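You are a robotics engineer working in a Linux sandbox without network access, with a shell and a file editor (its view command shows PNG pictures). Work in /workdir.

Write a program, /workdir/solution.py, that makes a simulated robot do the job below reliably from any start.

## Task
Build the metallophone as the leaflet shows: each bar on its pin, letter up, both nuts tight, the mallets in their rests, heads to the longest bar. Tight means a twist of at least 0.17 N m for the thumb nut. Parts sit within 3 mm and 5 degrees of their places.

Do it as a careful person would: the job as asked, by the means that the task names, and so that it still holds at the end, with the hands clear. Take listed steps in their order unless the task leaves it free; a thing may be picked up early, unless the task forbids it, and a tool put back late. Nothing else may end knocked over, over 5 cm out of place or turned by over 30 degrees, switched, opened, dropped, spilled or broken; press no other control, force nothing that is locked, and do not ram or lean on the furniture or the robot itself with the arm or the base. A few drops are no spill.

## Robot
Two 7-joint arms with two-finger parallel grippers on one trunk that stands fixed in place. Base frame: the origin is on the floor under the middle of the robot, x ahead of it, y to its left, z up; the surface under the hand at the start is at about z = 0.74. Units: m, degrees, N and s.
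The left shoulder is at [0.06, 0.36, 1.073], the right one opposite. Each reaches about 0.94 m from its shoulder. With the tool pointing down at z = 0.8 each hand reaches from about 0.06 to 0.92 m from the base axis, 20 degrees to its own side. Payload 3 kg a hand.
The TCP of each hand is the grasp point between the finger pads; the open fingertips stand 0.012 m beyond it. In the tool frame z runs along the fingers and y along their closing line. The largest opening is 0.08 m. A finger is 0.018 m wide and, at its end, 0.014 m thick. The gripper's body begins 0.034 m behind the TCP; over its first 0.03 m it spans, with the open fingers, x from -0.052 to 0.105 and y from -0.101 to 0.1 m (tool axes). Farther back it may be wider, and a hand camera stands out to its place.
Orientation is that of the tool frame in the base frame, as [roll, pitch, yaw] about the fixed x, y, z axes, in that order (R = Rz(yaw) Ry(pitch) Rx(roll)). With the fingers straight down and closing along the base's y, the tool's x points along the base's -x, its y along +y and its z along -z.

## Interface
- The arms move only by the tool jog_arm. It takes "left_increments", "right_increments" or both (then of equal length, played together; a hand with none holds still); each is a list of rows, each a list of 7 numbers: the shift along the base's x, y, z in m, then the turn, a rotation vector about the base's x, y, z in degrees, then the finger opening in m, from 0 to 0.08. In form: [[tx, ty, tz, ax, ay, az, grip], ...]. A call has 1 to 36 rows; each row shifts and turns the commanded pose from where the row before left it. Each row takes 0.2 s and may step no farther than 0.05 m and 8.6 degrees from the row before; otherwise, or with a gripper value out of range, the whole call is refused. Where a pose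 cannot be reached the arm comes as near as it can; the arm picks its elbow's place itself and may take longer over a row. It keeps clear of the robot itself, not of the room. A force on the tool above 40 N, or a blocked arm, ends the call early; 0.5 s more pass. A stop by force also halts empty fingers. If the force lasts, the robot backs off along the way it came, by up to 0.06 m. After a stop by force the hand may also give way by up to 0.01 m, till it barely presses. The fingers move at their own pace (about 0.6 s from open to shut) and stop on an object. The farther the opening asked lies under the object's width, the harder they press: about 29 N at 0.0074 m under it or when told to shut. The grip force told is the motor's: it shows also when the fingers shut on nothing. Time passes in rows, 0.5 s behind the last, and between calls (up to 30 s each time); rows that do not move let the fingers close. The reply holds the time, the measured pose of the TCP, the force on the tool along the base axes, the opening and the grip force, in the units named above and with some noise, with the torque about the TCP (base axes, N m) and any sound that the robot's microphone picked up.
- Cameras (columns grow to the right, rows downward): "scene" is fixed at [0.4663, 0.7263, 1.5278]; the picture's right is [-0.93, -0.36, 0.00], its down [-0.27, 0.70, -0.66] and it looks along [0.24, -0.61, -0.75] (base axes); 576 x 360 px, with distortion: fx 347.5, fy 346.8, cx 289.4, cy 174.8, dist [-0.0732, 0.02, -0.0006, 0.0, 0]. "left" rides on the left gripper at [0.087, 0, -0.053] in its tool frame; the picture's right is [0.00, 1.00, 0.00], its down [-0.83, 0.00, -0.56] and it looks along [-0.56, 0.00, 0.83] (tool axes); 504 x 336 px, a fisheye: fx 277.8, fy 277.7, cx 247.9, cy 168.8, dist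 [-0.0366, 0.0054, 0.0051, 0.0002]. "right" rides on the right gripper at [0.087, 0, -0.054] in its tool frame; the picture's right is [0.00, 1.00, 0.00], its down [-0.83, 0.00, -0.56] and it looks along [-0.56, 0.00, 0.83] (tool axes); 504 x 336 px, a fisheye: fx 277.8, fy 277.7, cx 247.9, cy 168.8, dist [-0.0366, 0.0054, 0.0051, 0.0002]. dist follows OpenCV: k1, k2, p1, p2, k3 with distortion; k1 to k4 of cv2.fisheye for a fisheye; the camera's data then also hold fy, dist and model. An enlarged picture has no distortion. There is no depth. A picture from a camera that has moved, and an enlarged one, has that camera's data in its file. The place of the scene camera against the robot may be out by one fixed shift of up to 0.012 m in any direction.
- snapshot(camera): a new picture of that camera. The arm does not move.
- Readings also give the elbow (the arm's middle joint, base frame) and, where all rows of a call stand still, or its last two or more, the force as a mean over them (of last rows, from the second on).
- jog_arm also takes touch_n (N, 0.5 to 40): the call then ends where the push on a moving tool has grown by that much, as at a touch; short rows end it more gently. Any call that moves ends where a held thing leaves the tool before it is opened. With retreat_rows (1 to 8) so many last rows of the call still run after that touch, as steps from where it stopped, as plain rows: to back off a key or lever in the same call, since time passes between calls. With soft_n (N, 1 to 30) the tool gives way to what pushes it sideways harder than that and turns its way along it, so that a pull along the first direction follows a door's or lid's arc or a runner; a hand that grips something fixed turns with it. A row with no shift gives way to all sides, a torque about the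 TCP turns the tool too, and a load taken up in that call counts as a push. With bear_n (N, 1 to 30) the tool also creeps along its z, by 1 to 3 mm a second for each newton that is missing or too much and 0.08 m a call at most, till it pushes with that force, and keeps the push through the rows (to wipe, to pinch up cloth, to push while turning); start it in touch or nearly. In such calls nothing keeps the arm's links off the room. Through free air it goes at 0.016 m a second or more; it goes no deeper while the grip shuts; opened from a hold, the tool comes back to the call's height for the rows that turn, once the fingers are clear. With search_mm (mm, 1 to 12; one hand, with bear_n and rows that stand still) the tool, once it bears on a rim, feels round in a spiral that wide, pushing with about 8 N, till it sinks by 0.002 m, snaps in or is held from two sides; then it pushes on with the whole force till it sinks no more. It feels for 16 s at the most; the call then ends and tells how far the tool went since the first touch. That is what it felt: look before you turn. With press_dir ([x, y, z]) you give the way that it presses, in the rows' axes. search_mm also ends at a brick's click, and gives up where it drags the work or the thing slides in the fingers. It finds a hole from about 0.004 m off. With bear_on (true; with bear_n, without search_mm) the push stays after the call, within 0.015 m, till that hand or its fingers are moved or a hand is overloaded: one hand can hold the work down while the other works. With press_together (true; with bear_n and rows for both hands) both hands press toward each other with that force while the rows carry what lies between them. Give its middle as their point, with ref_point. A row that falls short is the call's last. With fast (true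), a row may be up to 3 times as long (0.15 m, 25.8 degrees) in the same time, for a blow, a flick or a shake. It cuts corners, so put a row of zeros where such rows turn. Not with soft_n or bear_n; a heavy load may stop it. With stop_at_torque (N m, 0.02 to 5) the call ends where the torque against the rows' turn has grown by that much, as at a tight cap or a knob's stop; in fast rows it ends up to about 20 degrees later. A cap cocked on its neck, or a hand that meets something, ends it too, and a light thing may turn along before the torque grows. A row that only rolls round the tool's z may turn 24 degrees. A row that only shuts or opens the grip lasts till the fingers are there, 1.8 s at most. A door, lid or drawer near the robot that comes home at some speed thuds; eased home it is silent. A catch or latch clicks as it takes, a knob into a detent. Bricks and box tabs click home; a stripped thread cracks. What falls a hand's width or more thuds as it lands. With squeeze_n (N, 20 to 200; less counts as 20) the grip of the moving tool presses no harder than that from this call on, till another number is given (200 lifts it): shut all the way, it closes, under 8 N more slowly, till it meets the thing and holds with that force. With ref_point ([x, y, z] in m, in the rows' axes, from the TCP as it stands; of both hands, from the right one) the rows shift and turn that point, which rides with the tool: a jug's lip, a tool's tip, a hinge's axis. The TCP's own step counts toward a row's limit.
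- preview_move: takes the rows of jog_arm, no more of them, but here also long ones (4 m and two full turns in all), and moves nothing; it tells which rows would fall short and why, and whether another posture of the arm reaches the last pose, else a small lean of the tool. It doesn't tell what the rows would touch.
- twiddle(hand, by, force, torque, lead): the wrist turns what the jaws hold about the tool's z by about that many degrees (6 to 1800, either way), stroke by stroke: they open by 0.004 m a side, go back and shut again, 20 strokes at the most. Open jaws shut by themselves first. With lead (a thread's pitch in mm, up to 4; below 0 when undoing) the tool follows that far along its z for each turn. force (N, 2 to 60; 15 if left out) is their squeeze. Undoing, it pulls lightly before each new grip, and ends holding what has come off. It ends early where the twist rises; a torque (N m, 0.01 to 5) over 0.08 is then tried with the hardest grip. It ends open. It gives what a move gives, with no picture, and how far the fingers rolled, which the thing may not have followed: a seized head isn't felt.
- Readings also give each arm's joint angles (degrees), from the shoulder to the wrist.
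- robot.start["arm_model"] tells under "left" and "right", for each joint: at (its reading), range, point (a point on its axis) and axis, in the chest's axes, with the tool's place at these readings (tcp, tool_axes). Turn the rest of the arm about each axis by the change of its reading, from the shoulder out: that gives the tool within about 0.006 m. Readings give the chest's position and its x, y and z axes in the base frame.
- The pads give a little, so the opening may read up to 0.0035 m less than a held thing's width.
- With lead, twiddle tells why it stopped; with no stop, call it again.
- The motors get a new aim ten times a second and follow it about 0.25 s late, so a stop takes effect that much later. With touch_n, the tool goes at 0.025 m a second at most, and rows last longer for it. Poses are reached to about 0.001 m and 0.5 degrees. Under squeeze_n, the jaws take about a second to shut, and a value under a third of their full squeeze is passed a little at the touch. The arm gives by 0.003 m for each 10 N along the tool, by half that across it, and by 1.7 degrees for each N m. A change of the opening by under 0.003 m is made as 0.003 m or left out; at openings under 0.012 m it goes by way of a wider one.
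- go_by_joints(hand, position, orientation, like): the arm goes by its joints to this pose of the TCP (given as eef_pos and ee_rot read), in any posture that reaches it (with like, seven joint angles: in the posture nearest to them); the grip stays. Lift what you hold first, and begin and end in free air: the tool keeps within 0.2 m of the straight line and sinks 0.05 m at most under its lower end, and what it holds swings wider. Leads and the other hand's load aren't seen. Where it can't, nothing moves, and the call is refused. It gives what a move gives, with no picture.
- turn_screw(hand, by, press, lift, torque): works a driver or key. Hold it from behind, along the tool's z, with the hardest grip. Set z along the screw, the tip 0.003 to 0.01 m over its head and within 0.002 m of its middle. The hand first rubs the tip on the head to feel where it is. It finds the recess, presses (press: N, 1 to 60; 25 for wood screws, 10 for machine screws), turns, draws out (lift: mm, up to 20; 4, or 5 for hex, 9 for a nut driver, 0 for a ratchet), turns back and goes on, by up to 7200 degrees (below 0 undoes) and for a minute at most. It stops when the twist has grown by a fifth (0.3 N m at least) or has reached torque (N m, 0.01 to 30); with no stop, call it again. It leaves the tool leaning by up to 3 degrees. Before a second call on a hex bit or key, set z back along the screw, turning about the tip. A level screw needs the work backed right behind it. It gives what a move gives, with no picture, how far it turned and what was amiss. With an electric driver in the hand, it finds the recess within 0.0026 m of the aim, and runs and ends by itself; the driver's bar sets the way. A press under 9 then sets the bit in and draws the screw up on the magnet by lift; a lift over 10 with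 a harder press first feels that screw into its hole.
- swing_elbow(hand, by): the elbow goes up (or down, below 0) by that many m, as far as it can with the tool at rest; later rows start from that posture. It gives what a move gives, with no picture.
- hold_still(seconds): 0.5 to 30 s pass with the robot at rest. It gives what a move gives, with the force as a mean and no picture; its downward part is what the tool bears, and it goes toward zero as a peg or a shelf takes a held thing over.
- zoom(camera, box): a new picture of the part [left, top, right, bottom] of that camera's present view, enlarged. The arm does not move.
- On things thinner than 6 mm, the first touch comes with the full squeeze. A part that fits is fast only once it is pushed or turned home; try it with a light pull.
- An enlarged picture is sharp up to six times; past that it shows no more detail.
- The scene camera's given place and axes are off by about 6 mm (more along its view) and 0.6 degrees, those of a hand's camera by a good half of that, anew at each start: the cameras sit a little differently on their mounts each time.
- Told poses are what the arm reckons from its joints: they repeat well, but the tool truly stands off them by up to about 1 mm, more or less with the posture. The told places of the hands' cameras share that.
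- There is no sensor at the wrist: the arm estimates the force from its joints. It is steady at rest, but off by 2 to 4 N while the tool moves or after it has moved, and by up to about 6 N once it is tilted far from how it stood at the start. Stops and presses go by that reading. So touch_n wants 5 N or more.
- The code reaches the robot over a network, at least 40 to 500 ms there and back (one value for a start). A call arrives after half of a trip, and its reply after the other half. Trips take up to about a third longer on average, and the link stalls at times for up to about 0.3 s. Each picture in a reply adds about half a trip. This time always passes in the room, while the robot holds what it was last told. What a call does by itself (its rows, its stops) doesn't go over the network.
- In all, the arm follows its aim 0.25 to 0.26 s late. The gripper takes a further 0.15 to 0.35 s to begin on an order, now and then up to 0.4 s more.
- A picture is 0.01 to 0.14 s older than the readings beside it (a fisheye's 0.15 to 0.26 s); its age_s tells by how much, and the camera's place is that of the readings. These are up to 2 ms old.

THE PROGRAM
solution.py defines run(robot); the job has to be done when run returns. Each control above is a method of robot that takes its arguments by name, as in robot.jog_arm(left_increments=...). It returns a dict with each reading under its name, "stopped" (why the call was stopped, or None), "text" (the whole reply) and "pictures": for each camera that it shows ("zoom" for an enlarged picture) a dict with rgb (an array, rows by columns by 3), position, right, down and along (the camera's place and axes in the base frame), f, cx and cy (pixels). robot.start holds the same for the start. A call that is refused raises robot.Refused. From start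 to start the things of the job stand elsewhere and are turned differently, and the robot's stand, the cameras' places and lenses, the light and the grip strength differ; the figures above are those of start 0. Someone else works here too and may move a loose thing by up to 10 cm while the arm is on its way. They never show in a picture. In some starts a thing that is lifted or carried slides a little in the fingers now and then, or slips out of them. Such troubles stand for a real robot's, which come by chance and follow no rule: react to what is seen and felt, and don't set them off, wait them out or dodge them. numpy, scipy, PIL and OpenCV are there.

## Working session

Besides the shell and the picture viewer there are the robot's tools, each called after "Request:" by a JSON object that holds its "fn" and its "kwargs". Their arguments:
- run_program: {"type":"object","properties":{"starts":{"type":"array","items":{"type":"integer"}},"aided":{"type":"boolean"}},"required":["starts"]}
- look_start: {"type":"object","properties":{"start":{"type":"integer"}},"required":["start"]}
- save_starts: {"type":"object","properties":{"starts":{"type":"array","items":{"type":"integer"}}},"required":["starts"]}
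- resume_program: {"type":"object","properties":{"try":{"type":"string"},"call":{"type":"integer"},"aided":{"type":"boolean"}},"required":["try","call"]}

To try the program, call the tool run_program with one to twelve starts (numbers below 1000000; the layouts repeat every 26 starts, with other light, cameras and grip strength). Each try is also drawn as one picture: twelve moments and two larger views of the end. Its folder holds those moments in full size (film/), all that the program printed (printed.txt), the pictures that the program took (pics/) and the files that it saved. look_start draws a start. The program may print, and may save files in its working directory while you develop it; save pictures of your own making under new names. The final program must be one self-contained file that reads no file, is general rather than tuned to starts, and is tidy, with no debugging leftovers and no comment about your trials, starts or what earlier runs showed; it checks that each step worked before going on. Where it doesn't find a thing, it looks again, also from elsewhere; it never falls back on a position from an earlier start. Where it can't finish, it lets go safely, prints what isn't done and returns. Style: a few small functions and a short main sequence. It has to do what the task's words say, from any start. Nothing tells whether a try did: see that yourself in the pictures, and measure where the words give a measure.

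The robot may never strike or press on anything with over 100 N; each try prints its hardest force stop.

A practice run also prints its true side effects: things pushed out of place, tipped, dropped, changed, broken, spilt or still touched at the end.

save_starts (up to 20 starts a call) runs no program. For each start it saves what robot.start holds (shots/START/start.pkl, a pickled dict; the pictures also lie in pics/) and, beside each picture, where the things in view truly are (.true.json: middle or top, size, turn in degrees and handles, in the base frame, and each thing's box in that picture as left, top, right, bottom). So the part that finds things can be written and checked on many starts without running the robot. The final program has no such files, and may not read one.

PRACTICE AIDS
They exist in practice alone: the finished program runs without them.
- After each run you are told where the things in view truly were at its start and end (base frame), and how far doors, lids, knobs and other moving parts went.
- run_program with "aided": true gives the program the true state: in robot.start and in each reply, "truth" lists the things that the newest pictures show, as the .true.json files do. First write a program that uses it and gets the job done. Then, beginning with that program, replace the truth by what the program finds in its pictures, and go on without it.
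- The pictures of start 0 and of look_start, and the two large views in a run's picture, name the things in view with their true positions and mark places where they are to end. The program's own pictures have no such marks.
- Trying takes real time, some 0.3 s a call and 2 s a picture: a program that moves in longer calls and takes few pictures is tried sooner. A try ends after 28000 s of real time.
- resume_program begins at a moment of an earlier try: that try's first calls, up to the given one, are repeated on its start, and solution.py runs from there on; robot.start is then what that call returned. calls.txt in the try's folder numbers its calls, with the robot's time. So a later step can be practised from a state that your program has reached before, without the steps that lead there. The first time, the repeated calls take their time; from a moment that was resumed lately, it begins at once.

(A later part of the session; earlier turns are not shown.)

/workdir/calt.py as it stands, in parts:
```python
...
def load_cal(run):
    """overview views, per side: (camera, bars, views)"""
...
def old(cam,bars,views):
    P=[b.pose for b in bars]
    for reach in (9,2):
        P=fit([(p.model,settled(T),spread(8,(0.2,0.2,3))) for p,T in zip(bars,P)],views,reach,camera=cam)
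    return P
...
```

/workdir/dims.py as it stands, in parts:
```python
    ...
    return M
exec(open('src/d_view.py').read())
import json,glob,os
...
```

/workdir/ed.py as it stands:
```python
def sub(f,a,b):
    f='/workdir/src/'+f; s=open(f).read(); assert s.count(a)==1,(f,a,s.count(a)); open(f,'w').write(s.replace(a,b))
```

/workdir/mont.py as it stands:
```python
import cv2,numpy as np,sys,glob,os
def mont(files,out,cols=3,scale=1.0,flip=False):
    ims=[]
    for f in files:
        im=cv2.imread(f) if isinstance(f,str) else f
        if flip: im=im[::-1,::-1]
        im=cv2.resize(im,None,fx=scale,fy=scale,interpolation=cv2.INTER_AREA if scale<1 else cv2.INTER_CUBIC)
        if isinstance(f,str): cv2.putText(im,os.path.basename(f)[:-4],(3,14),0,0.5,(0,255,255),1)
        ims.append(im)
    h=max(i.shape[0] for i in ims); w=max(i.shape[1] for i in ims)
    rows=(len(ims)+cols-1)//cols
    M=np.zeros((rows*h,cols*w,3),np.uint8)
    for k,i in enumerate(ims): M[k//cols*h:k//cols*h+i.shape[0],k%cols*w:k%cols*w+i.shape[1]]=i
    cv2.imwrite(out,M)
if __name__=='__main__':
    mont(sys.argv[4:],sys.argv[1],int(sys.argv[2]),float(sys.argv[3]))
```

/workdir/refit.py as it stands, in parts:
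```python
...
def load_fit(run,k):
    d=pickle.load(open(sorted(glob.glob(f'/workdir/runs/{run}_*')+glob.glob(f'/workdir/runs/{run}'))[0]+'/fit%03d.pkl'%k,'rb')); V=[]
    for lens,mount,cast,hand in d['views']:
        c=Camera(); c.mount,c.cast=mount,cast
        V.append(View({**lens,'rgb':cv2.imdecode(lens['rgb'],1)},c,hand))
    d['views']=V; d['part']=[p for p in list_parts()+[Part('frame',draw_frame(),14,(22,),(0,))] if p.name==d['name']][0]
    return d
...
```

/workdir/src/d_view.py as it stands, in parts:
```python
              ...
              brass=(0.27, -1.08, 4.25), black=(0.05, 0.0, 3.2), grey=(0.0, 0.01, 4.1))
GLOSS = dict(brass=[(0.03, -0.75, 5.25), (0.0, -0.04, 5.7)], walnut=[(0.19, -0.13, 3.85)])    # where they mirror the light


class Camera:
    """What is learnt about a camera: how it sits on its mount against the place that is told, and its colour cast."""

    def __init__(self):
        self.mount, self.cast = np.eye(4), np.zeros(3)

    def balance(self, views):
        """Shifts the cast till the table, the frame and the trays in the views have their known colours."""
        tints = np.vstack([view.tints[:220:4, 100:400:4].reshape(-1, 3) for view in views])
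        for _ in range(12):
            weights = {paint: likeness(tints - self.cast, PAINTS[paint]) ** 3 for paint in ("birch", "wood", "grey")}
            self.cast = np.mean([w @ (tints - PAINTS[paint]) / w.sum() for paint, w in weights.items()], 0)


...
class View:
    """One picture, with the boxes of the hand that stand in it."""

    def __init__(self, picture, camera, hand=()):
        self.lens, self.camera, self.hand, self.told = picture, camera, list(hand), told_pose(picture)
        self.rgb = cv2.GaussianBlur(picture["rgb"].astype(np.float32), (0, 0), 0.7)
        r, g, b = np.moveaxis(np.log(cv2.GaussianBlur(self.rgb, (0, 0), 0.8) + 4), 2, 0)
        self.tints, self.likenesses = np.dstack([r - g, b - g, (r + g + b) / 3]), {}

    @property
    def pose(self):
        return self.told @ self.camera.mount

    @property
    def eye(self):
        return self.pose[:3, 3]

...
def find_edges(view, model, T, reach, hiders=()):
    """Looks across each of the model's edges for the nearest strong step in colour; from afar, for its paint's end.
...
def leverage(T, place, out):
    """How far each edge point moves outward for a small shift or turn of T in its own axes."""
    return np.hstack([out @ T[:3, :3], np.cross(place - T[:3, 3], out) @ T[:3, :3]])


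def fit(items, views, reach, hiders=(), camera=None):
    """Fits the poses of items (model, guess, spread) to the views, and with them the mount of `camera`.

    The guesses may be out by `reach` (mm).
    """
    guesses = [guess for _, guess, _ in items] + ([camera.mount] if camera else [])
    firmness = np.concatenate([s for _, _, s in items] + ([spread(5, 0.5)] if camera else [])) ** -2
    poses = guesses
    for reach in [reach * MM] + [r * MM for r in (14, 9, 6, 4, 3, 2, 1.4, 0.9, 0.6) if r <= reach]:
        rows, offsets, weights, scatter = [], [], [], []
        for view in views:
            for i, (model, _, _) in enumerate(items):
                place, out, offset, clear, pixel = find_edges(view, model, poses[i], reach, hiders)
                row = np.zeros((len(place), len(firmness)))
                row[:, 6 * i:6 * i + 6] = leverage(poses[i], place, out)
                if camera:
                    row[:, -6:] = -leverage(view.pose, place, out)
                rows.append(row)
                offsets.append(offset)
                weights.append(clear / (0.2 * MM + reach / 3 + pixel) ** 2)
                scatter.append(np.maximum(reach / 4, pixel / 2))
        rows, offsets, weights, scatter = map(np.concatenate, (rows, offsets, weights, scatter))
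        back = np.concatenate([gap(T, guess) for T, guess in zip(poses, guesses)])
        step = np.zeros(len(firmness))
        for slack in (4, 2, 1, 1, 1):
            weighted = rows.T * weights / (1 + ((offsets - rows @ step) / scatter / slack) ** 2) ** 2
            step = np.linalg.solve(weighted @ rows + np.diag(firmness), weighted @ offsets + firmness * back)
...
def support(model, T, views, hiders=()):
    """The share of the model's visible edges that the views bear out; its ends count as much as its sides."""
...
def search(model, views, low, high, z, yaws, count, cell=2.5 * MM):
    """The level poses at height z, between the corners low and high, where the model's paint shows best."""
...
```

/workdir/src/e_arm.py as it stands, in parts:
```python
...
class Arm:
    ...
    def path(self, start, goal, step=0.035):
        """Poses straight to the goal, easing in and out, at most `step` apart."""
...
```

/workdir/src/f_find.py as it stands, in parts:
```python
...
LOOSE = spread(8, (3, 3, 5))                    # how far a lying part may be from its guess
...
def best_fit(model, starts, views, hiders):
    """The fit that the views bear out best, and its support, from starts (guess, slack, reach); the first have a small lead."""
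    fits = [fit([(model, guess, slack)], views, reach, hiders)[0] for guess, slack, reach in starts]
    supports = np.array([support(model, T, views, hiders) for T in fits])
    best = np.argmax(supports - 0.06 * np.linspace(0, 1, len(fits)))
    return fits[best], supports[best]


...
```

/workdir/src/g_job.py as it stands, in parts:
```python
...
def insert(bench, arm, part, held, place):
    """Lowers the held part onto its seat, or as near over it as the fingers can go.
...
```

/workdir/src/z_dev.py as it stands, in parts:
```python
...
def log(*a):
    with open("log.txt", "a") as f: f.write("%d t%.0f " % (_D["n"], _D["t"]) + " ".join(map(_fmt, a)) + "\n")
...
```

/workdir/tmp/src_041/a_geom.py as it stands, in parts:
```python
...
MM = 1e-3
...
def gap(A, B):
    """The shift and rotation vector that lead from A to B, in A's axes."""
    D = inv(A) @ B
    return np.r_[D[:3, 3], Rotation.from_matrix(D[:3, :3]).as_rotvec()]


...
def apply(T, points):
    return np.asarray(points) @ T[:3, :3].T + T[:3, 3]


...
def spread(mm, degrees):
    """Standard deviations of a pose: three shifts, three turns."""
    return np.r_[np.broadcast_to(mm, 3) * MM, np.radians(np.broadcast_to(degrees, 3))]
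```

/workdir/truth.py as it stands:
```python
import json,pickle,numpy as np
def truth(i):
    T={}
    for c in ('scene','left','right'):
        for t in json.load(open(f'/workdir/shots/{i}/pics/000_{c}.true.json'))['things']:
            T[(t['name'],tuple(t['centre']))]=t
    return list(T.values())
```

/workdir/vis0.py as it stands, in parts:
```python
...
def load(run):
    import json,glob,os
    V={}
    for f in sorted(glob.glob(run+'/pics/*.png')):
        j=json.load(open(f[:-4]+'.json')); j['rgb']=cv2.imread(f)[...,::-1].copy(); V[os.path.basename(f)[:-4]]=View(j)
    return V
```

```bash
cd /workdir && for r in 032 033 034 035 036 037 038; do echo "## $r"; ls runs/${r}_start16 | grep -v "^fit\|^ck" | tr '\n' ' '; tail -12 runs/${r}_start16/log.txt | cut -c1-170; tail -8 runs/${r}_start16/printed.txt | cut -c1-200; done
```

```text
## 032
calls.txt film film.png log.txt pics printed.txt solution.py 565 t1043 roll 24 thumb nut [0.582, 0.532, 0.754] yaw 173.0 tilt 0; pin rail tray [0.763, 0.434, 0.749] yaw -97.0 tilt 0 0.0 (2 0.6 4.6)
567 t1045 roll -24 thumb nut [0.585, 0.532, 0.754] yaw 173.0 tilt 0; pin rail tray [0.765, 0.434, 0.749] yaw -97.0 tilt 0 0.0 (0.1 -0.9 2.3)
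569 t1047 roll 0 thumb nut [0.584, 0.532, 0.754] yaw 173.0 tilt 0; pin rail tray [0.764, 0.434, 0.749] yaw -97.0 tilt 0 0.0 (1.4 0.1 -1.2)
571 t1048 pitch 8 thumb nut [0.584, 0.532, 0.754] yaw 173.0 tilt 0; pin rail tray [0.764, 0.434, 0.749] yaw -97.0 tilt 0 0.0 (1 1.9 -0.6)
573 t1050 pitch -8 thumb nut [0.584, 0.532, 0.754] yaw 173.0 tilt 0; pin rail tray [0.764, 0.434, 0.749] yaw -97.0 tilt 0 0.0 (0.5 0.5 0.8)
575 t1052 pitch 16 thumb nut [0.584, 0.532, 0.754] yaw 173.0 tilt 0; pin rail tray [0.764, 0.434, 0.749] yaw -97.0 tilt 0 0.0 (0.7 2.1 -1.6)
577 t1054 pitch -16 thumb nut [0.584, 0.532, 0.754] yaw 173.0 tilt 0; pin rail tray [0.764, 0.434, 0.749] yaw -97.0 tilt 0 0.0 (0.1 1 0.2)
579 t1056 pitch 24 thumb nut [0.584, 0.532, 0.754] yaw 173.0 tilt 0; pin rail tray [0.764, 0.434, 0.749] yaw -97.0 tilt 0 0.0 (0 1.9 2.7)
581 t1059 pitch -24 thumb nut [0.584, 0.533, 0.754] yaw 173.0 tilt 0; pin rail tray [0.764, 0.434, 0.749] yaw -97.0 tilt 0 0.0 (1 -1.2 2.8)
583 t1060 pitch 0 thumb nut [0.584, 0.531, 0.754] yaw 173.0 tilt 0; pin rail tray [0.765, 0.433, 0.749] yaw -97.0 tilt 0 0.0 (1.1 0.7 0.3)
585 t1063 lift more thumb nut [0.584, 0.531, 0.754] yaw 173.0 tilt 0; pin rail tray [0.765, 0.433, 0.749] yaw -97.0 tilt 0 0.0 (1.6 1.2 -1.3)
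585 t1063 END real 355
Not done: experiment. Not in place: thumb nut, thumb nut, mallet, mallet
## 033
calls.txt film film.png log.txt pics printed.txt solution.py 524 t0 ===== thumb nut
524 t0 CHECKPOINT 524
524 t0 choose thumb nut 1 left [0.0 0.0 15.2|0.0 0.0 90.0] [752.0 305.6 815.2|-0.0 0.0 0.3] [21.7 55.0 9.4 58.6 -8.5 67.0 -59.3]
528 t997   fit#145 thumb nut 0.97 [574.5 526.7 746.4|0.1 -0.1 -0.0] d (0.8 -1.7 3.5 -0 0.1 -0) err (0.5 -1.3 -0.1) tilt 0
533 t1003   fit#146 thumb nut 0.92 [574.3 526.7 746.2|0.1 -0.4 -0.0] d (-0.2 -0 -0.1 -0.1 -0.3 0) err (0.2 -1.3 -0.3) tilt 0
536 t1011 gripped 0.0244 [-0.9 -0.1 -15.5|0.1 -0.5 -89.7] (0.9 0.1 0.3 0.1 -0 -0.3) (2.8 -0.2 -0.1)
    ~~~~~^^^^^^^^^^^^^^^^^^^^^^^^^^^^^^^^^^^^^^^^^^^^^^^^^^^^^^^^^^^^^^^^^^^^^^^^^^^^^^^^^^^^^^^^^^
  File "solution.py", line 1356, in carry
    _tr(arm, "gripped")
    ~~~^^^^^^^^^^^^^^^^
  File "solution.py", line 1353, in _tr
    log(tag, s, arm.width, arm.force, np.array(r["left_torque"]))
                                               ~^^^^^^^^^^^^^^^
KeyError: 'left_torque'
## 034
calls.txt film film.png log.txt pics printed.txt solution.py 636 t1119   roll 20  nut [0.575, 0.514, 0.753] yaw -178.0 tilt 0; tray [0.769, 0.447, 0.749] yaw -88.0 tilt 0 0.0 (6.5 1.8 25.5) (-0.16 0.07 -0.1)
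637 t1121 STOP jog_arm stopped in row 6 (left hand): the force on the tool passed its limit at 40 N (the readings are from after the stop); the commanded pose is now the 
637 t1121 TEXT jog_arm stops so far: 3, the hardest at 40 N
638 t1121   roll -20  nut [0.572, 0.507, 0.753] yaw -177.0 tilt 0; tray [0.767, 0.442, 0.749] yaw -87.0 tilt 0 0.0 (0.1 -0.9 1.9) (0.03 0.13 -0.16)
639 t1122 TEXT jog_arm stops so far: 3, the hardest at 40 N
640 t1123 TEXT jog_arm stops so far: 3, the hardest at 40 N
641 t1123 lift test  nut [0.567, 0.509, 0.753] yaw -177.0 tilt 0; tray [0.762, 0.444, 0.749] yaw -87.0 tilt 0 0.0 (2.6 0.8 10.7) (-0.22 -0.03 0.12)
642 t1125 TEXT jog_arm stops so far: 3, the hardest at 40 N
643 t1127 TEXT jog_arm stops so far: 3, the hardest at 40 N
644 t1127 open  nut [0.567, 0.506, 0.753] yaw -177.0 tilt 0; tray [0.762, 0.443, 0.749] yaw -87.0 tilt 0 0.032 (-1 1.4 -0.1) (-0.28 0.11 -0.07)
645 t1128 TEXT jog_arm stops so far: 3, the hardest at 40 N
645 t1128 END real 95
Not done: experiment. Not in place: thumb nut, thumb nut, mallet, mallet
## 035
calls.txt film film.png log.txt pics printed.txt solution.py 574 t1083 STOP jog_arm stopped in row 12 (left hand): the force on the tool changed by as much as was asked; the 
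575 t1083 press 45  nut [0.579, 0.529, 0.753] yaw 180.0 tilt 0; tray [0.77, 0.453, 0.749] yaw -90.0 tilt 0 0.0 (-0.9 -0.7 4.1) (-0.02 -0.05 0.02)
577 t1089   held  nut [0.579, 0.529, 0.753] yaw 180.0 tilt 0; tray [0.77, 0.453, 0.749] yaw -90.0 tilt 0 0.0 (-0.9 -0.7 4.1) (-0.02 -0.05 0.02)
579 t1090   off  nut [0.579, 0.529, 0.753] yaw 180.0 tilt 0; tray [0.77, 0.453, 0.749] yaw -90.0 tilt 0 0.0 (-1.1 1.2 1.2) (-0.13 -0.12 -0.06)
582 t1098 STOP jog_arm stopped in row 12 (left hand): the force on the tool changed by as much as was asked; the 
583 t1098 press 0  nut [0.58, 0.529, 0.753] yaw 180.0 tilt 0; tray [0.771, 0.453, 0.749] yaw -90.0 tilt 0 0.0 (2.1 1.6 4.8) (-0.14 0.47 -0.11)
585 t1104   held  nut [0.58, 0.529, 0.753] yaw 180.0 tilt 0; tray [0.771, 0.453, 0.749] yaw -90.0 tilt 0 0.0 (2.1 1.6 4.8) (-0.14 0.47 -0.11)
587 t1105   off  nut [0.58, 0.529, 0.753] yaw 180.0 tilt 0; tray [0.771, 0.453, 0.749] yaw -90.0 tilt 0 0.0 (1.8 0.6 -0.7) (-0.11 0.41 -0.12)
591 t1111 press 180  nut [0.58, 0.529, 0.753] yaw 180.0 tilt 0; tray [0.771, 0.453, 0.749] yaw -90.0 tilt 0 0.0 (-0.3 0.5 -1.7) (-0.26 0.12 0.16)
593 t1117   held  nut [0.58, 0.529, 0.753] yaw 180.0 tilt 0; tray [0.771, 0.453, 0.749] yaw -90.0 tilt 0 0.0 (-0.3 0.5 -1.7) (-0.26 0.12 0.16)
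595 t1119   off  nut [0.58, 0.529, 0.753] yaw 180.0 tilt 0; tray [0.771, 0.453, 0.749] yaw -90.0 tilt 0 0.0 (2 1.6 -0.3) (-0.1 0.19 -0.16)
595 t1119 END real 61
Not done: experiment. Not in place: thumb nut, thumb nut, mallet, mallet
## 036
calls.txt film film.png log.txt pics printed.txt solution.py 542 t1017 STOP jog_arm stopped in row 8 (left hand): the held thing left the tool; the commanded pose is now the measured one
542 t1017 MISHAP thumb nut the hand didn't get there
546 t1022 recognise thumb nut 1.27 [688.3 454.7 744.7|-4.2 -0.7 0.0] err (3.2 -4.8 -7.8) tilt 9
546 t1022 choose thumb nut 1 left [0.0 0.0 15.2|0.0 0.0 90.0] [752.0 305.6 815.2|-0.0 0.0 0.3] [-23.0 8.2 -2.7 119.1 0.5 52.7 -116.0]
550 t1027   fit#147 thumb nut 0.63 [683.3 454.3 747.7|-14.4 7.4 0.1] d (-5 -0.6 3 -10.1 7.9 1.4) err (-0.9 -4.1 -5) tilt 9
550 t1027 MISHAP thumb nut it lies otherwise than it seemed
551 t1031 choose thumb nut 16 left [0.0 0.0 15.2|0.0 0.0 60.0] [752.0 305.6 815.2|-0.0 0.0 0.3] [-13.8 29.8 4.6 108.2 3.2 42.1 -102.1]
555 t1035   fit#148 thumb nut 0.99 [684.9 457.4 751.2|-11.1 -2.4 0.8] d (1.2 2.1 4.3 3.3 -9.7 -1.5) err (-0.4 -1.4 -1.4) tilt 9
560 t1040   fit#149 thumb nut 0.98 [685.4 458.5 752.1|-9.7 -2.8 0.9] d (0.5 0.9 1.1 1.4 -0.3 -0) err (0 -0.4 -0.5) tilt 9
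563 t1049 gripped 0.0244 [-0.0 -0.3 -15.3|-0.1 0.1 -60.0] (-0 0.3 0.1 -0.1 -0.1 0) (0.5 1.9 -2)
566 t1050 comes_free 0.7185729681505683 (10.13 10.02)
571 t1062 END real 56
Not done: a thumb nut is stuck fast to its tray. Not in place: thumb nut, thumb nut, mallet, mallet
## 037
calls.txt film film.png log.txt pics printed.txt solution.py 658 t1197   fit#158 thumb nut 0.39 [706.1 423.5 755.6|-2.2 1.6 -0.0] d (3.1 -2.7 0.6 0.2 0.2 0) err (2.3 14.8 -24.9) tilt 9
658 t1197 MISHAP thumb nut it isn't where it was
662 t1203 recognise thumb nut 0.81 [704.4 384.0 745.9|0.6 0.2 0.0] err (0.4 -25.1 -34.6) tilt 9
662 t1203 choose thumb nut 1 left [0.0 0.0 15.2|0.0 0.0 90.0] [799.7 272.6 813.7|-0.0 0.0 -8.9] [-18.8 23.0 6.7 97.7 -2.9 59.4 -100.9]
666 t1208   fit#159 thumb nut 0.27 [703.2 401.3 771.2|6.2 3.1 0.6] d (-1.3 17.6 25.1 5.6 3 0.4) err (-0.4 -8.4 -9.3) tilt 9
666 t1208 MISHAP thumb nut it isn't where it was
670 t1214 recognise thumb nut 0.91 [704.5 393.5 752.5|0.1 0.1 0.0] err (0.5 -15.5 -28) tilt 9
670 t1214 choose thumb nut 16 left [0.0 0.0 15.2|0.0 0.0 120.0] [799.7 272.6 813.7|-0.0 0.0 -8.9] [-14.3 21.9 5.9 99.4 -2.9 58.9 -97.1]
674 t1217   fit#160 thumb nut 0.27 [700.9 390.9 751.9|0.0 0.2 0.0] d (-3.6 -2.6 -0.6 -0.1 0 -0) err (-3.1 -18.1 -28.6) tilt 9
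674 t1217 MISHAP thumb nut it isn't where it was
678 t1223 recognise thumb nut 0.92 [715.9 392.2 746.5|-0.1 0.8 -0.0] err (12 -16.8 -34) tilt 9
679 t1227 END real 195
Not done: the thumb nut isn't in its place. Not in place: thumb nut, thumb nut, mallet, mallet
## 038
calls.txt film film.png log.txt pics printed.txt solution.py 684 t1223   fit#159 thumb nut 0.19 [716.2 372.3 748.0|-16.9 15.9 -2.3] d (2.8 -1.8 1.2 -17.4 15.4 -0.2) err (6 -36.9 -45) tilt 7
684 t1223 MISHAP thumb nut it isn't where it was
688 t1229 recognise thumb nut 0.67 [714.0 388.7 754.4|-0.6 0.3 -0.0] err (2.1 -22.2 -38.1) tilt 7
688 t1229 choose thumb nut 1 left [0.0 0.0 15.2|0.0 0.0 90.0] [797.6 271.5 812.9|-0.0 0.0 -8.7] [-15.4 23.3 8.2 97.6 -3.7 59.4 -96.1]
692 t1233   fit#160 thumb nut 0.3 [711.2 385.3 767.7|-17.2 -14.0 1.7] d (-2.9 -3.5 13.3 -16.3 -14.4 -0.5) err (-2.3 -23.8 -25.3) tilt 7
692 t1233 MISHAP thumb nut it isn't where it was
696 t1239 recognise thumb nut 0.76 [714.5 385.1 751.3|-0.1 -0.1 0.0] err (2.5 -25.8 -41.2) tilt 7
696 t1239 choose thumb nut 3 left [0.0 0.0 15.2|0.0 0.0 -90.0] [797.6 271.5 812.9|-0.0 0.0 -8.7] [-16.8 23.7 8.5 96.8 -3.8 59.7 -97.2]
700 t1248   fit#161 thumb nut 0.15 [721.7 388.9 753.9|-0.3 0.1 -0.0] d (7.2 3.7 2.6 -0.1 0.1 -0) err (9.7 -22.1 -38.6) tilt 7
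700 t1248 MISHAP thumb nut it isn't where it was
704 t1253 recognise thumb nut 0.95 [711.9 439.4 755.2|3.1 0.3 0.0] err (-0 28 -37.3) tilt 7
705 t1258 END real 238
Not done: the thumb nut isn't in its place. Not in place: thumb nut, thumb nut, mallet, mallet
```

```bash
cd /workdir && rm -rf tmp/src_045 && cp -r src tmp/src_045 && cat > tmp/e1.py <<'EOF'
import sys; sys.path.insert(0,'/workdir')
from ed import sub
sub('src/d_view.py','''    """One picture, with the boxes of the hand that stand in it."""
''','''    """One picture, with the boxes of the hand that stand in it; `stray` is how the arm stood off its told pose."""
''')
sub('src/d_view.py','''self.tints, self.likenesses = np.dstack([r - g, b - g, (r + g + b) / 3]), {}''','''self.tints, self.likenesses, self.stray = np.dstack([r - g, b - g, (r + g + b) / 3]), {}, np.eye(4)''')
sub('src/d_view.py','''        return self.told @ self.camera.mount
''','''        return self.told @ self.camera.mount @ self.stray
''')
sub('src/d_view.py','''    The guesses may be out by `reach` (mm).
    """
    guesses = [guess for _, guess, _ in items] + ([camera.mount] if camera else [])
    firmness = np.concatenate([s for _, _, s in items] + ([spread(5, 0.5)] if camera else [])) ** -2
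    poses = guesses
    for reach in [reach * MM] + [r * MM for r in (14, 9, 6, 4, 3, 2, 1.4, 0.9, 0.6) if r <= reach]:
        rows, offsets, weights, scatter = [], [], [], []
        for view in views:
            for i, (model, _, _) in enumerate(items):
                place, out, offset, clear, pixel = find_edges(view, model, poses[i], reach, hiders)
                row = np.zeros((len(place), len(firmness)))
                row[:, 6 * i:6 * i + 6] = leverage(poses[i], place, out)
                if camera:
                    row[:, -6:] = -leverage(view.pose, place, out)
                rows.append(row)
''','''    The guesses may be out by `reach` (mm). The arm strays the more, the more its pose differs from that of the last view.
    """
    strays = [STRAY * np.clip(np.linalg.norm(gap(view.told, views[-1].told) / spread(150, 45)), 0.01, 1) for view in views]
    guesses = [guess for _, guess, _ in items] + [np.eye(4)] * len(views) + ([camera.mount] if camera else [])
    firmness = np.concatenate([s for _, _, s in items] + strays + ([spread(5, 0.5)] if camera else [])) ** -2
    poses = guesses
    for reach in [reach * MM] + [r * MM for r in (14, 9, 6, 4, 3, 2, 1.4, 0.9, 0.6) if r <= reach]:
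        rows, offsets, weights, scatter = [], [], [], []
        for j, view in enumerate(views, len(items)):
            view.stray = poses[j]
            for i, (model, _, _) in enumerate(items):
                place, out, offset, clear, pixel = find_edges(view, model, poses[i], reach, hiders)
                row = np.zeros((len(place), len(poses), 6))
                row[:, i] = leverage(poses[i], place, out)
                row[:, [j, -1 if camera else j]] = -leverage(view.pose, place, out)[:, None]
                rows.append(row.reshape(-1, len(firmness)))
''')
sub('src/d_view.py','''class Camera:''','''class Camera:''')
sub('src/d_view.py','''# where they mirror the light
''','''# where they mirror the light
STRAY = spread(0.4, 0.05)
''')
sub('src/f_find.py','''    fits = [fit([(model, guess, slack)], views, reach, hiders)[0] for guess, slack, reach in starts]
    supports = np.array([support(model, T, views, hiders) for T in fits])
    best = np.argmax(supports - 0.06 * np.linspace(0, 1, len(fits)))
    return fits[best], supports[best]
''','''    fits = (fit([(model, guess, slack)], views, reach, hiders)[0] for guess, slack, reach in starts)
    fits, supports = zip(*((T, support(model, T, views, hiders)) for T in fits))
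    best = np.argmax(supports - 0.06 * np.linspace(0, 1, len(fits)))
    return fits[best], supports[best]
''')
EOF
python3 - < tmp/e1.py; cat > tmp/c2.py <<'EOF'
import sys; sys.path.insert(0,'/workdir')
from calt import *
import dev, calt
np.set_printoptions(legacy='1.25')
runs=sorted(glob.glob('/workdir/runs/045_*')+glob.glob('/workdir/runs/044_*')+glob.glob('/workdir/runs/041_*'))[int(os.environ['H'])::2]
R=[]
for run in runs:
    try: C=load_cal(run)
    except Exception as e: print(run,'skip',e); continue
    for side,(cam,bars,views) in C.items():
        line=f"{os.path.basename(run)[2:]:10s}{side[0]}"; r=[]
        for s in ((.001,.0001),(.2,.02),(.5,.05)):
            dev.STRAY=spread(*s); cam.mount=np.eye(4)
            P=old(cam,bars,views); sup=[support(bars[0].model,P[0],[v]) for v in views]
            z=np.mean([T[2,3] for T in P[:2]])*1000-754; m=gap(np.eye(4),cam.mount)/spread(1,1)
            line+=f" | z{z:5.1f} min{min(sup):.2f} m{m[:3].round(1)}"; r.append((z,min(sup),*m))
        R.append(r); print(line,flush=True)
pickle.dump(R,open('/workdir/tmp/c2_%s.pkl'%os.environ['H'],'wb'))
EOF
(H=0 OMP_NUM_THREADS=1 python3 - < tmp/c2.py > tmp/c2_0.txt 2>&1 &) ; H=1 OMP_NUM_THREADS=1 timeout 560 python3 - < tmp/c2.py > tmp/c2_1.txt 2>&1; sleep 5; cat tmp/c2_0.txt tmp/c2_1.txt | cut -c1-140
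```

```text
1_start26 l | z -1.2 min0.81 m[-0.2 -0.1  4.3] | z -1.2 min0.81 m[-0.2 -0.1  4.3] | z -1.2 min0.81 m[-0.2 -0.1  4.3]
1_start26 r | z  0.4 min0.84 m[ 1.4 -0.8 -1.4] | z  0.4 min0.84 m[ 1.4 -0.8 -1.4] | z  0.4 min0.84 m[ 1.4 -0.8 -1.4]
1_start28 l | z -1.4 min0.76 m[ 0.   0.4 -0.5] | z -1.4 min0.76 m[ 0.   0.4 -0.5] | z -1.4 min0.76 m[ 0.   0.4 -0.5]
1_start28 r | z  0.0 min0.78 m[ 3.4  3.7 -4.5] | z  0.0 min0.78 m[ 3.4  3.7 -4.5] | z  0.0 min0.78 m[ 3.4  3.7 -4.5]
1_start30 l | z -0.8 min0.52 m[-1.3  0.2  1.9] | z -0.8 min0.52 m[-1.3  0.2  1.9] | z -0.8 min0.52 m[-1.3  0.2  1.9]
1_start30 r | z -0.1 min0.83 m[ 2.2  4.  -4.8] | z -0.1 min0.83 m[ 2.2  4.  -4.8] | z -0.1 min0.83 m[ 2.2  4.  -4.8]
1_start32 l | z -1.2 min0.76 m[ 1.7 -0.4  2. ] | z -1.2 min0.76 m[ 1.7 -0.4  2. ] | z -1.2 min0.76 m[ 1.7 -0.4  2. ]
1_start32 r | z -0.1 min0.60 m[-0.3 -1.  -6.4] | z -0.1 min0.60 m[-0.3 -1.  -6.4] | z -0.1 min0.60 m[-0.3 -1.  -6.4]
1_start34 l | z  0.3 min0.76 m[ 1.6 -1.5 -6.3] | z  0.3 min0.76 m[ 1.6 -1.5 -6.3] | z  0.3 min0.76 m[ 1.6 -1.5 -6.3]
1_start34 r | z  0.5 min0.89 m[ 0.   0.8 -5.5] | z  0.5 min0.89 m[ 0.   0.8 -5.5] | z  0.5 min0.89 m[ 0.   0.8 -5.5]
1_start36 l | z  0.1 min0.52 m[ 3.5  1.9 -0.6] | z  0.1 min0.52 m[ 3.5  1.9 -0.6] | z  0.1 min0.52 m[ 3.5  1.9 -0.6]
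1_start36 r | z -0.1 min0.68 m[-1.6  4.3  0.6] | z -0.1 min0.68 m[-1.6  4.3  0.6] | z -0.1 min0.68 m[-1.6  4.3  0.6]
4_start1  l | z -1.0 min0.83 m[ 5.7  1.3 -0.8] | z -1.0 min0.83 m[ 5.7  1.3 -0.8] | z -1.0 min0.83 m[ 5.7  1.3 -0.8]
4_start1  r | z -0.1 min0.52 m[ 5.1 -3.   3.8] | z -0.1 min0.52 m[ 5.1 -3.   3.8] | z -0.1 min0.52 m[ 5.1 -3.   3.8]
4_start14 l | z -0.9 min0.50 m[ 2.5 -2.3 -0.4] | z -0.9 min0.50 m[ 2.5 -2.3 -0.4] | z -0.9 min0.50 m[ 2.5 -2.3 -0.4]
4_start14 r | z -0.7 min0.82 m[-0.1  5.1  5.1] | z -0.7 min0.82 m[-0.1  5.1  5.1] | z -0.7 min0.82 m[-0.1  5.1  5.1]
4_start20 l | z -0.2 min0.91 m[ 2.8 -0.6  5.2] | z -0.2 min0.91 m[ 2.8 -0.6  5.2] | z -0.2 min0.91 m[ 2.8 -0.6  5.2]
4_start20 r | z  0.0 min0.73 m[-0.3  0.9 -6.1] | z  0.0 min0.73 m[-0.3  0.9 -6.1] | z  0.0 min0.73 m[-0.3  0.9 -6.1]
4_start24 l | z -1.8 min0.76 m[-4.   2.5  0.6] | z -1.8 min0.76 m[-4.   2.5  0.6] | z -1.8 min0.76 m[-4.   2.5  0.6]
4_start24 r | z -0.1 min0.85 m[ 0.6  0.8 -2.3] | z -0.1 min0.85 m[ 0.6  0.8 -2.3] | z -0.1 min0.85 m[ 0.6  0.8 -2.3]
4_start27 l | z -0.5 min0.58 m[-0.6 -2.1 -3.1] | z -0.5 min0.58 m[-0.6 -2.1 -3.1] | z -0.5 min0.58 m[-0.6 -2.1 -3.1]
4_start27 r | z -0.1 min0.88 m[ 1.2 -1.   1.4] | z -0.1 min0.88 m[ 1.2 -1.   1.4] | z -0.1 min0.88 m[ 1.2 -1.   1.4]
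4_start6  l | z  0.0 min0.49 m[ 1.  -1.8 -8.8] | z  0.0 min0.49 m[ 1.  -1.8 -8.8] | z  0.0 min0.49 m[ 1.  -1.8 -8.8]
4_start6  r | z -0.3 min0.79 m[ 1.7  1.  -4.3] | z -0.3 min0.79 m[ 1.7  1.  -4.3] | z -0.3 min0.79 m[ 1.7  1.  -4.3]
5_start44 l | z  0.1 min0.80 m[ 1.8 -0.7  1.4] | z  0.1 min0.80 m[ 1.8 -0.7  1.4] | z  0.1 min0.80 m[ 1.8 -0.7  1.4]
5_start44 r | z -0.3 min0.90 m[0.2 0.5 2.9] | z -0.3 min0.90 m[0.2 0.5 2.9] | z -0.3 min0.90 m[0.2 0.5 2.9]
5_start46 l | z  0.2 min0.64 m[ 2.4 -0.6  0.6] | z  0.2 min0.64 m[ 2.4 -0.6  0.6] | z  0.2 min0.64 m[ 2.4 -0.6  0.6]
5_start46 r | z  0.1 min0.59 m[5.5 3.7 1.4] | z  0.1 min0.59 m[5.5 3.7 1.4] | z  0.1 min0.59 m[5.5 3.7 1.4]
5_start48 l | z -0.9 min0.80 m[-1.3  2.8  4.5] | z -0.9 min0.80 m[-1.3  2.8  4.5] | z -0.9 min0.80 m[-1.3  2.8  4.5]
5_start48 r | z -0.9 min0.72 m[ 3.4 -1.5 -2.3] | z -0.9 min0.72 m[ 3.4 -1.5 -2.3] | z -0.9 min0.72 m[ 3.4 -1.5 -2.3]
5_start50 l | z -0.0 min0.91 m[-0.   3.1  1. ] | z -0.0 min0.91 m[-0.   3.1  1. ] | z -0.0 min0.91 m[-0.   3.1  1. ]
5_start50 r | z -2.5 min0.16 m[ 3.8 -5.8  3.8] | z -2.5 min0.16 m[ 3.8 -5.8  3.8] | z -2.5 min0.16 m[ 3.8 -5.8  3.8]
5_start52 l | z  0.0 min0.89 m[ 1.4  1.1 -5.1] | z  0.0 min0.89 m[ 1.4  1.1 -5.1] | z  0.0 min0.89 m[ 1.4  1.1 -5.1]
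5_start52 r | z -1.0 min0.80 m[ 2.1 -3.4 -2.3] | z -1.0 min0.80 m[ 2.1 -3.4 -2.3] | z -1.0 min0.80 m[ 2.1 -3.4 -2.3]
5_start54 l | z -0.1 min0.71 m[ 2.7 -1.5  3.2] | z -0.1 min0.71 m[ 2.7 -1.5  3.2] | z -0.1 min0.71 m[ 2.7 -1.5  3.2]
5_start54 r | z -0.6 min0.16 m[ 0.9 -1.9  2.9] | z -0.6 min0.16 m[ 0.9 -1.9  2.9] | z -0.6 min0.16 m[ 0.9 -1.9  2.9]
1_start27 l | z -1.0 min0.78 m[-0.8 -2.5 -2.6] | z -1.0 min0.78 m[-0.8 -2.5 -2.6] | z -1.0 min0.78 m[-0.8 -2.5 -2.6]
1_start27 r | z -0.1 min0.87 m[ 1.5 -1.   1.2] | z -0.1 min0.87 m[ 1.5 -1.   1.2] | z -0.1 min0.87 m[ 1.5 -1.   1.2]
1_start29 l | z -1.1 min0.78 m[-0.6  4.6  4.4] | z -1.1 min0.78 m[-0.6  4.6  4.4] | z -1.1 min0.78 m[-0.6  4.6  4.4]
1_start29 r | z -0.4 min0.75 m[ 0.3  0.7 10.1] | z -0.4 min0.75 m[ 0.3  0.7 10.1] | z -0.4 min0.75 m[ 0.3  0.7 10.1]
1_start31 l | z -0.8 min0.77 m[ 1.4 -2.8  2.4] | z -0.8 min0.77 m[ 1.4 -2.8  2.4] | z -0.8 min0.77 m[ 1.4 -2.8  2.4]
1_start31 r | z  0.4 min0.67 m[ 0.1 -1.2 -1.2] | z  0.4 min0.67 m[ 0.1 -1.2 -1.2] | z  0.4 min0.67 m[ 0.1 -1.2 -1.2]
1_start33 l | z  0.1 min0.67 m[-0.9 -1.9 -8. ] | z  0.1 min0.67 m[-0.9 -1.9 -8. ] | z  0.1 min0.67 m[-0.9 -1.9 -8. ]
1_start33 r | z  0.5 min0.83 m[ 1.4  3.4 -3. ] | z  0.5 min0.83 m[ 1.4  3.4 -3. ] | z  0.5 min0.83 m[ 1.4  3.4 -3. ]
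1_start35 l | z -0.2 min0.80 m[ 1.1  2.7 -3.6] | z -0.2 min0.80 m[ 1.1  2.7 -3.6] | z -0.2 min0.80 m[ 1.1  2.7 -3.6]
1_start35 r | z -0.4 min0.55 m[ 3.2 -0.5  3.7] | z -0.4 min0.55 m[ 3.2 -0.5  3.7] | z -0.4 min0.55 m[ 3.2 -0.5  3.7]
1_start43 l | z -0.5 min0.76 m[ 3.9  3.5 -3.4] | z -0.5 min0.76 m[ 3.9  3.5 -3.4] | z -0.5 min0.76 m[ 3.9  3.5 -3.4]
1_start43 r | z -0.3 min0.85 m[3.6 1.9 1.6] | z -0.3 min0.85 m[3.6 1.9 1.6] | z -0.3 min0.85 m[3.6 1.9 1.6]
4_start12 l | z -0.1 min0.75 m[2.7 4.3 4.5] | z -0.1 min0.75 m[2.7 4.3 4.5] | z -0.1 min0.75 m[2.7 4.3 4.5]
4_start12 r | z  1.4 min0.68 m[ 3.6  1.1 -4. ] | z  1.4 min0.68 m[ 3.6  1.1 -4. ] | z  1.4 min0.68 m[ 3.6  1.1 -4. ]
4_start2  l | z -0.5 min0.73 m[-0.2 -0.   3. ] | z -0.5 min0.73 m[-0.2 -0.   3. ] | z -0.5 min0.73 m[-0.2 -0.   3. ]
4_start2  r | z -0.2 min0.83 m[-6.3  3.2  0.6] | z -0.2 min0.83 m[-6.3  3.2  0.6] | z -0.2 min0.83 m[-6.3  3.2  0.6]
4_start22 l | z -1.1 min0.54 m[-2.2 -0.3 -1. ] | z -1.1 min0.54 m[-2.2 -0.3 -1. ] | z -1.1 min0.54 m[-2.2 -0.3 -1. ]
4_start22 r | z -0.6 min0.78 m[-0.1  0.6 -1.4] | z -0.6 min0.78 m[-0.1  0.6 -1.4] | z -0.6 min0.78 m[-0.1  0.6 -1.4]
4_start25 l | z  0.1 min0.80 m[ 1.  -1.4 -4.9] | z  0.1 min0.80 m[ 1.  -1.4 -4.9] | z  0.1 min0.80 m[ 1.  -1.4 -4.9]
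4_start25 r | z -1.0 min0.77 m[1.6 0.4 0. ] | z -1.0 min0.77 m[1.6 0.4 0. ] | z -1.0 min0.77 m[1.6 0.4 0. ]
4_start3  l | z -1.1 min0.68 m[-0.9  4.5 -4.5] | z -1.1 min0.68 m[-0.9  4.5 -4.5] | z -1.1 min0.68 m[-0.9  4.5 -4.5]
4_start3  r | z -0.7 min0.73 m[-1.5 -0.8 -7.3] | z -0.7 min0.73 m[-1.5 -0.8 -7.3] | z -0.7 min0.73 m[-1.5 -0.8 -7.3]
4_start8  l | z -0.8 min0.74 m[-0.4  2.5  7.4] | z -0.8 min0.74 m[-0.4  2.5  7.4] | z -0.8 min0.74 m[-0.4  2.5  7.4]
4_start8  r | z -0.1 min0.84 m[-0.9 -2.  -1.4] | z -0.1 min0.84 m[-0.9 -2.  -1.4] | z -0.1 min0.84 m[-0.9 -2.  -1.4]
5_start45 l | z -0.6 min0.89 m[ 2.4 -2.7 -0.4] | z -0.6 min0.89 m[ 2.4 -2.7 -0.4] | z -0.6 min0.89 m[ 2.4 -2.7 -0.4]
5_start45 r | z -0.5 min0.83 m[ 1.2  1.1 -3.9] | z -0.5 min0.83 m[ 1.2  1.1 -3.9] | z -0.5 min0.83 m[ 1.2  1.1 -3.9]
/workdir/runs/045_start47 skip [Errno 2] No such file or directory: '/workdir/runs/045_start47/pics/046_right.json'
5_start49 l | z -0.0 min0.70 m[ 0.9  0.6 -0. ] | z -0.0 min0.70 m[ 0.9  0.6 -0. ] | z -0.0 min0.70 m[ 0.9  0.6 -0. ]
5_start49 r | z  0.1 min0.82 m[-0.7  5.4 -3.2] | z  0.1 min0.82 m[-0.7  5.4 -3.2] | z  0.1 min0.82 m[-0.7  5.4 -3.2]
5_start51 l | z -0.4 min0.72 m[-0.9  0.5 -3.2] | z -0.4 min0.72 m[-0.9  0.5 -3.2] | z -0.4 min0.72 m[-0.9  0.5 -3.2]
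5_start51 r | z -0.9 min0.76 m[1.3 3.2 4.6] | z -0.9 min0.76 m[1.3 3.2 4.6] | z -0.9 min0.76 m[1.3 3.2 4.6]
5_start53 l | z -0.4 min0.77 m[-2.4  0.5  0.3] | z -0.4 min0.77 m[-2.4  0.5  0.3] | z -0.4 min0.77 m[-2.4  0.5  0.3]
5_start53 r | z -0.1 min0.82 m[ 1.5  2.7 -4.1] | z -0.1 min0.82 m[ 1.5  2.7 -4.1] | z -0.1 min0.82 m[ 1.5  2.7 -4.1]
5_start55 l | z -1.1 min0.75 m[-0.3  2.1 -8.1] | z -1.1 min0.75 m[-0.3  2.1 -8.1] | z -1.1 min0.75 m[-0.3  2.1 -8.1]
5_start55 r | z -0.1 min0.89 m[ 2.   0.4 -6. ] | z -0.1 min0.89 m[ 2.   0.4 -6. ] | z -0.1 min0.89 m[ 2.   0.4 -6. ]Traceback (most recent call last):
  File "<stdin>", line 3, in <module>
  File "/workdir/ed.py", line 2, in sub
    f='/workdir/src/'+f; s=open(f).read(); assert s.count(a)==1,(f,a,s.count(a)); open(f,'w').write(s.replace(a,b))
                           ~~~~^^^
FileNotFoundError: [Errno 2] No such file or directory: '/workdir/src/src/d_view.py'
```

```bash
cd /workdir && sed -i "s#'src/#'#" tmp/e1.py && python3 - < tmp/e1.py && (H=0 OMP_NUM_THREADS=1 python3 - < tmp/c2.py > tmp/c2_0.txt 2>&1 &) ; H=1 OMP_NUM_THREADS=1 timeout 560 python3 - < tmp/c2.py > tmp/c2_1.txt 2>&1; sleep 20; grep -hE "start50 r|start54 r|start24 l|start12 r|start6  l" tmp/c2_0.txt tmp/c2_1.txt | cut -c1-140; python3 -c "
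import pickle,numpy as np
R=np.array(pickle.load(open('tmp/c2_0.pkl','rb'))+pickle.load(open('tmp/c2_1.pkl','rb'))); print(R.shape)
print('z mean',R[:,:,0].mean(0).round(2),'sd',R[:,:,0].std(0).round(2),'max',np.abs(R[:,:,0]).max(0).round(2)); print('minsup',R[:,:,1].mean(0).round(2),R[:,:,1].min(0).round(2))
print('mount change',(R[:,2,2:]-R[:,0,2:]).std(0).round(2),(R[:,2,2:]-R[:,0,2:]).mean(0).round(2)); print('mount sd',R[:,:,2:].std(0).round(2))"
```

```text
4_start24 l | z -1.8 min0.76 m[-4.   2.5  0.6] | z -1.8 min0.84 m[-3.9  2.4  0.4] | z -1.7 min0.80 m[-3.8  2.4  0.3]
4_start6  l | z  0.0 min0.49 m[ 1.  -1.8 -8.8] | z -0.2 min0.81 m[ 0.7 -1.9 -8.9] | z -0.3 min0.78 m[ 0.8 -1.9 -8.9]
5_start50 r | z -2.5 min0.16 m[ 3.8 -5.7  3.8] | z -2.2 min0.45 m[ 3.3 -4.8  3.1] | z -1.4 min0.92 m[ 2.8 -4.2  2.5]
5_start54 r | z -0.6 min0.16 m[ 0.9 -1.9  2.9] | z -0.4 min0.85 m[ 0.1 -1.3  2.7] | z -0.4 min0.86 m[ 0.3 -1.1  2.7]
4_start12 r | z  1.4 min0.68 m[ 3.6  1.1 -4. ] | z  1.1 min0.74 m[ 3.9  0.5 -3.7] | z  0.8 min0.78 m[ 4.   0.4 -3.5]
(70, 3, 8)
z mean [-0.39 -0.5  -0.55] sd [0.59 0.54 0.51] max [2.54 2.18 1.67]
minsup [0.73 0.8  0.81] [0.16 0.45 0.54]
mount change [0.26 0.38 0.27 0.1  0.07 0.2 ] [-0.02  0.01  0.04  0.01  0.03 -0.2 ]
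mount sd [[2.07 2.33 3.96 0.26 0.2  0.23]
 [2.05 2.26 3.93 0.23 0.2  0.28]
 [2.03 2.25 3.91 0.22 0.2  0.24]]
```

```bash
cd /workdir && python3 -c "
import pickle,numpy as np
R=np.array(pickle.load(open('tmp/c2_0.pkl','rb'))+pickle.load(open('tmp/c2_1.pkl','rb')))
print('left mean',R[0::2,:,2:].mean(0).round(2),'right mean',R[1::2,:,2:].mean(0).round(2),sep='\n')"
cat > tmp/c3.py <<'EOF'
import sys; sys.path.insert(0,'/workdir')
from refit import *
import dev, re, time
np.set_printoptions(legacy='1.25')
H=int(os.environ['H']); R=[]; t0=time.time()
for run in sorted(glob.glob('/workdir/runs/045_*'))[H::2]:
    for l in open(run+'/log.txt'):
        m=re.search(r'fit#(\d+) (.*?) \d',l)
        if not m or m[2]=='frame' or (m[2].endswith('bar') and int(m[1])%3): continue
        d=load_fit(os.path.basename(run),int(m[1])); V=d['views']; p=d['part']
        if len(V)<=2: continue
        near=[t for t in d['truth'] if p.kind in t['name'] and 'tray' not in t['name'] and (p.kind!='bar' or p.name.split()[0] in t['name'])]
        if not near: continue
        r=[]
        for s in ((.001,.0001),(.3,.03),(.5,.05)):
            dev.STRAY=spread(*s)
            T,sure=best_fit(p.model,[(d['guess'],LOOSE,x) for x in (2,6)],V,d['hiders'])
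            c=apply(T,(0,0,dict(bar=3,rail=16.5,strip=5,nut=6.5,mallet=0)[p.kind]*MM)); t=min(near,key=lambda t:np.linalg.norm(c-t['centre']))
            r.append((*((c-t['centre'])*1000),sure))
        R.append((os.path.basename(run),int(m[1]),p.kind,len(V),np.array(r)))
    pickle.dump(R,open('/workdir/tmp/c3_%d.pkl'%H,'wb'))
print(time.time()-t0)
EOF
(H=0 OMP_NUM_THREADS=1 python3 - < tmp/c3.py > tmp/c3_0.txt 2>&1 &) ; H=1 OMP_NUM_THREADS=1 timeout 540 python3 - < tmp/c3.py; sleep 20; cat tmp/c3_0.txt; cat > tmp/c4.py <<'EOF'
import pickle,numpy as np
np.set_printoptions(suppress=True,linewidth=200)
R=pickle.load(open('tmp/c3_0.pkl','rb'))+pickle.load(open('tmp/c3_1.pkl','rb'))
for k in ('bar','rail','strip','nut','mallet'):
    A=np.array([r[4] for r in R if r[2]==k])
    if not len(A): continue
    print(k,len(A))
    for i in range(3): print('  mean',A[:,i].mean(0).round(2),'sd',A[:,i].std(0).round(2),'max',np.abs(A[:,i,:3]).max(0).round(1),'minsup',np.sort(A[:,i,3])[:4].round(2))
EOF
python3 - < tmp/c4.py
```

```text
left mean
[[ 0.67  0.45 -0.53  0.03  0.13  0.02]
 [ 0.66  0.34 -0.57  0.01  0.17 -0.34]
 [ 0.73  0.3  -0.53 -0.    0.15 -0.33]]
right mean
[[ 1.18  0.72 -0.9  -0.03 -0.06  0.07]
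 [ 1.05  0.76 -0.82 -0.01 -0.01  0.02]
 [ 1.08  0.87 -0.83  0.02 -0.02  0.01]]
152.7567756175995
150.22391486167908
bar 34
  mean [-0.13 -0.11 -0.41  0.89] sd [0.87 0.56 0.85 0.07] max [2.  1.7 2.1] minsup [0.75 0.77 0.78 0.78]
  mean [-0.13 -0.12 -0.41  0.89] sd [0.86 0.56 0.85 0.07] max [2.  1.7 2.1] minsup [0.75 0.77 0.79 0.79]
  mean [-0.13 -0.11 -0.4   0.89] sd [0.86 0.56 0.83 0.07] max [2.  1.7 2.2] minsup [0.75 0.77 0.78 0.79]
rail 12
  mean [ 0.37 -0.34  0.25  0.92] sd [0.63 0.49 0.57 0.06] max [1.4 1.1 1.2] minsup [0.74 0.9  0.9  0.94]
  mean [ 0.35 -0.32  0.27  0.93] sd [0.63 0.48 0.55 0.05] max [1.4 1.1 1.1] minsup [0.78 0.9  0.93 0.94]
  mean [ 0.34 -0.31  0.28  0.94] sd [0.63 0.47 0.54 0.02] max [1.4 1.1 1.1] minsup [0.9  0.93 0.93 0.94]
strip 59
  mean [ 0.4  -0.22 -1.01  0.73] sd [0.77 0.91 1.05 0.1 ] max [2.6 3.2 3.6] minsup [0.49 0.5  0.52 0.58]
  mean [ 0.38 -0.23 -1.04  0.79] sd [0.76 0.9  1.02 0.1 ] max [2.6 2.8 3.5] minsup [0.58 0.6  0.61 0.62]
  mean [ 0.37 -0.12 -1.08  0.84] sd [0.77 1.01 1.01 0.09] max [2.6 3.5 3.4] minsup [0.56 0.62 0.63 0.63]
nut 29
  mean [-0.14 -1.32 -0.15  0.93] sd [1.02 5.42 1.28 0.09] max [ 4.3 29.8  3.6] minsup [0.5  0.81 0.83 0.85]
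  mean [-0.14 -1.32 -0.15  0.93] sd [1.01 5.42 1.27 0.09] max [ 4.3 29.8  3.6] minsup [0.51 0.81 0.83 0.85]
  mean [-0.14 -1.32 -0.15  0.93] sd [1.01 5.42 1.27 0.09] max [ 4.3 29.8  3.6] minsup [0.5  0.81 0.83 0.85]
mallet 92
  mean [ 0.2   0.03 -1.2   0.78] sd [1.73 0.66 1.95 0.11] max [11.7  1.3 11.3] minsup [0.41 0.41 0.47 0.47]
  mean [ 0.19  0.03 -1.16  0.8 ] sd [1.72 0.67 1.94 0.11] max [11.7  1.4 11.3] minsup [0.42 0.42 0.47 0.48]
  mean [ 0.16  0.03 -1.14  0.82] sd [1.69 0.68 1.89 0.11] max [11.6  1.6 11. ] minsup [0.42 0.42 0.48 0.49]
```

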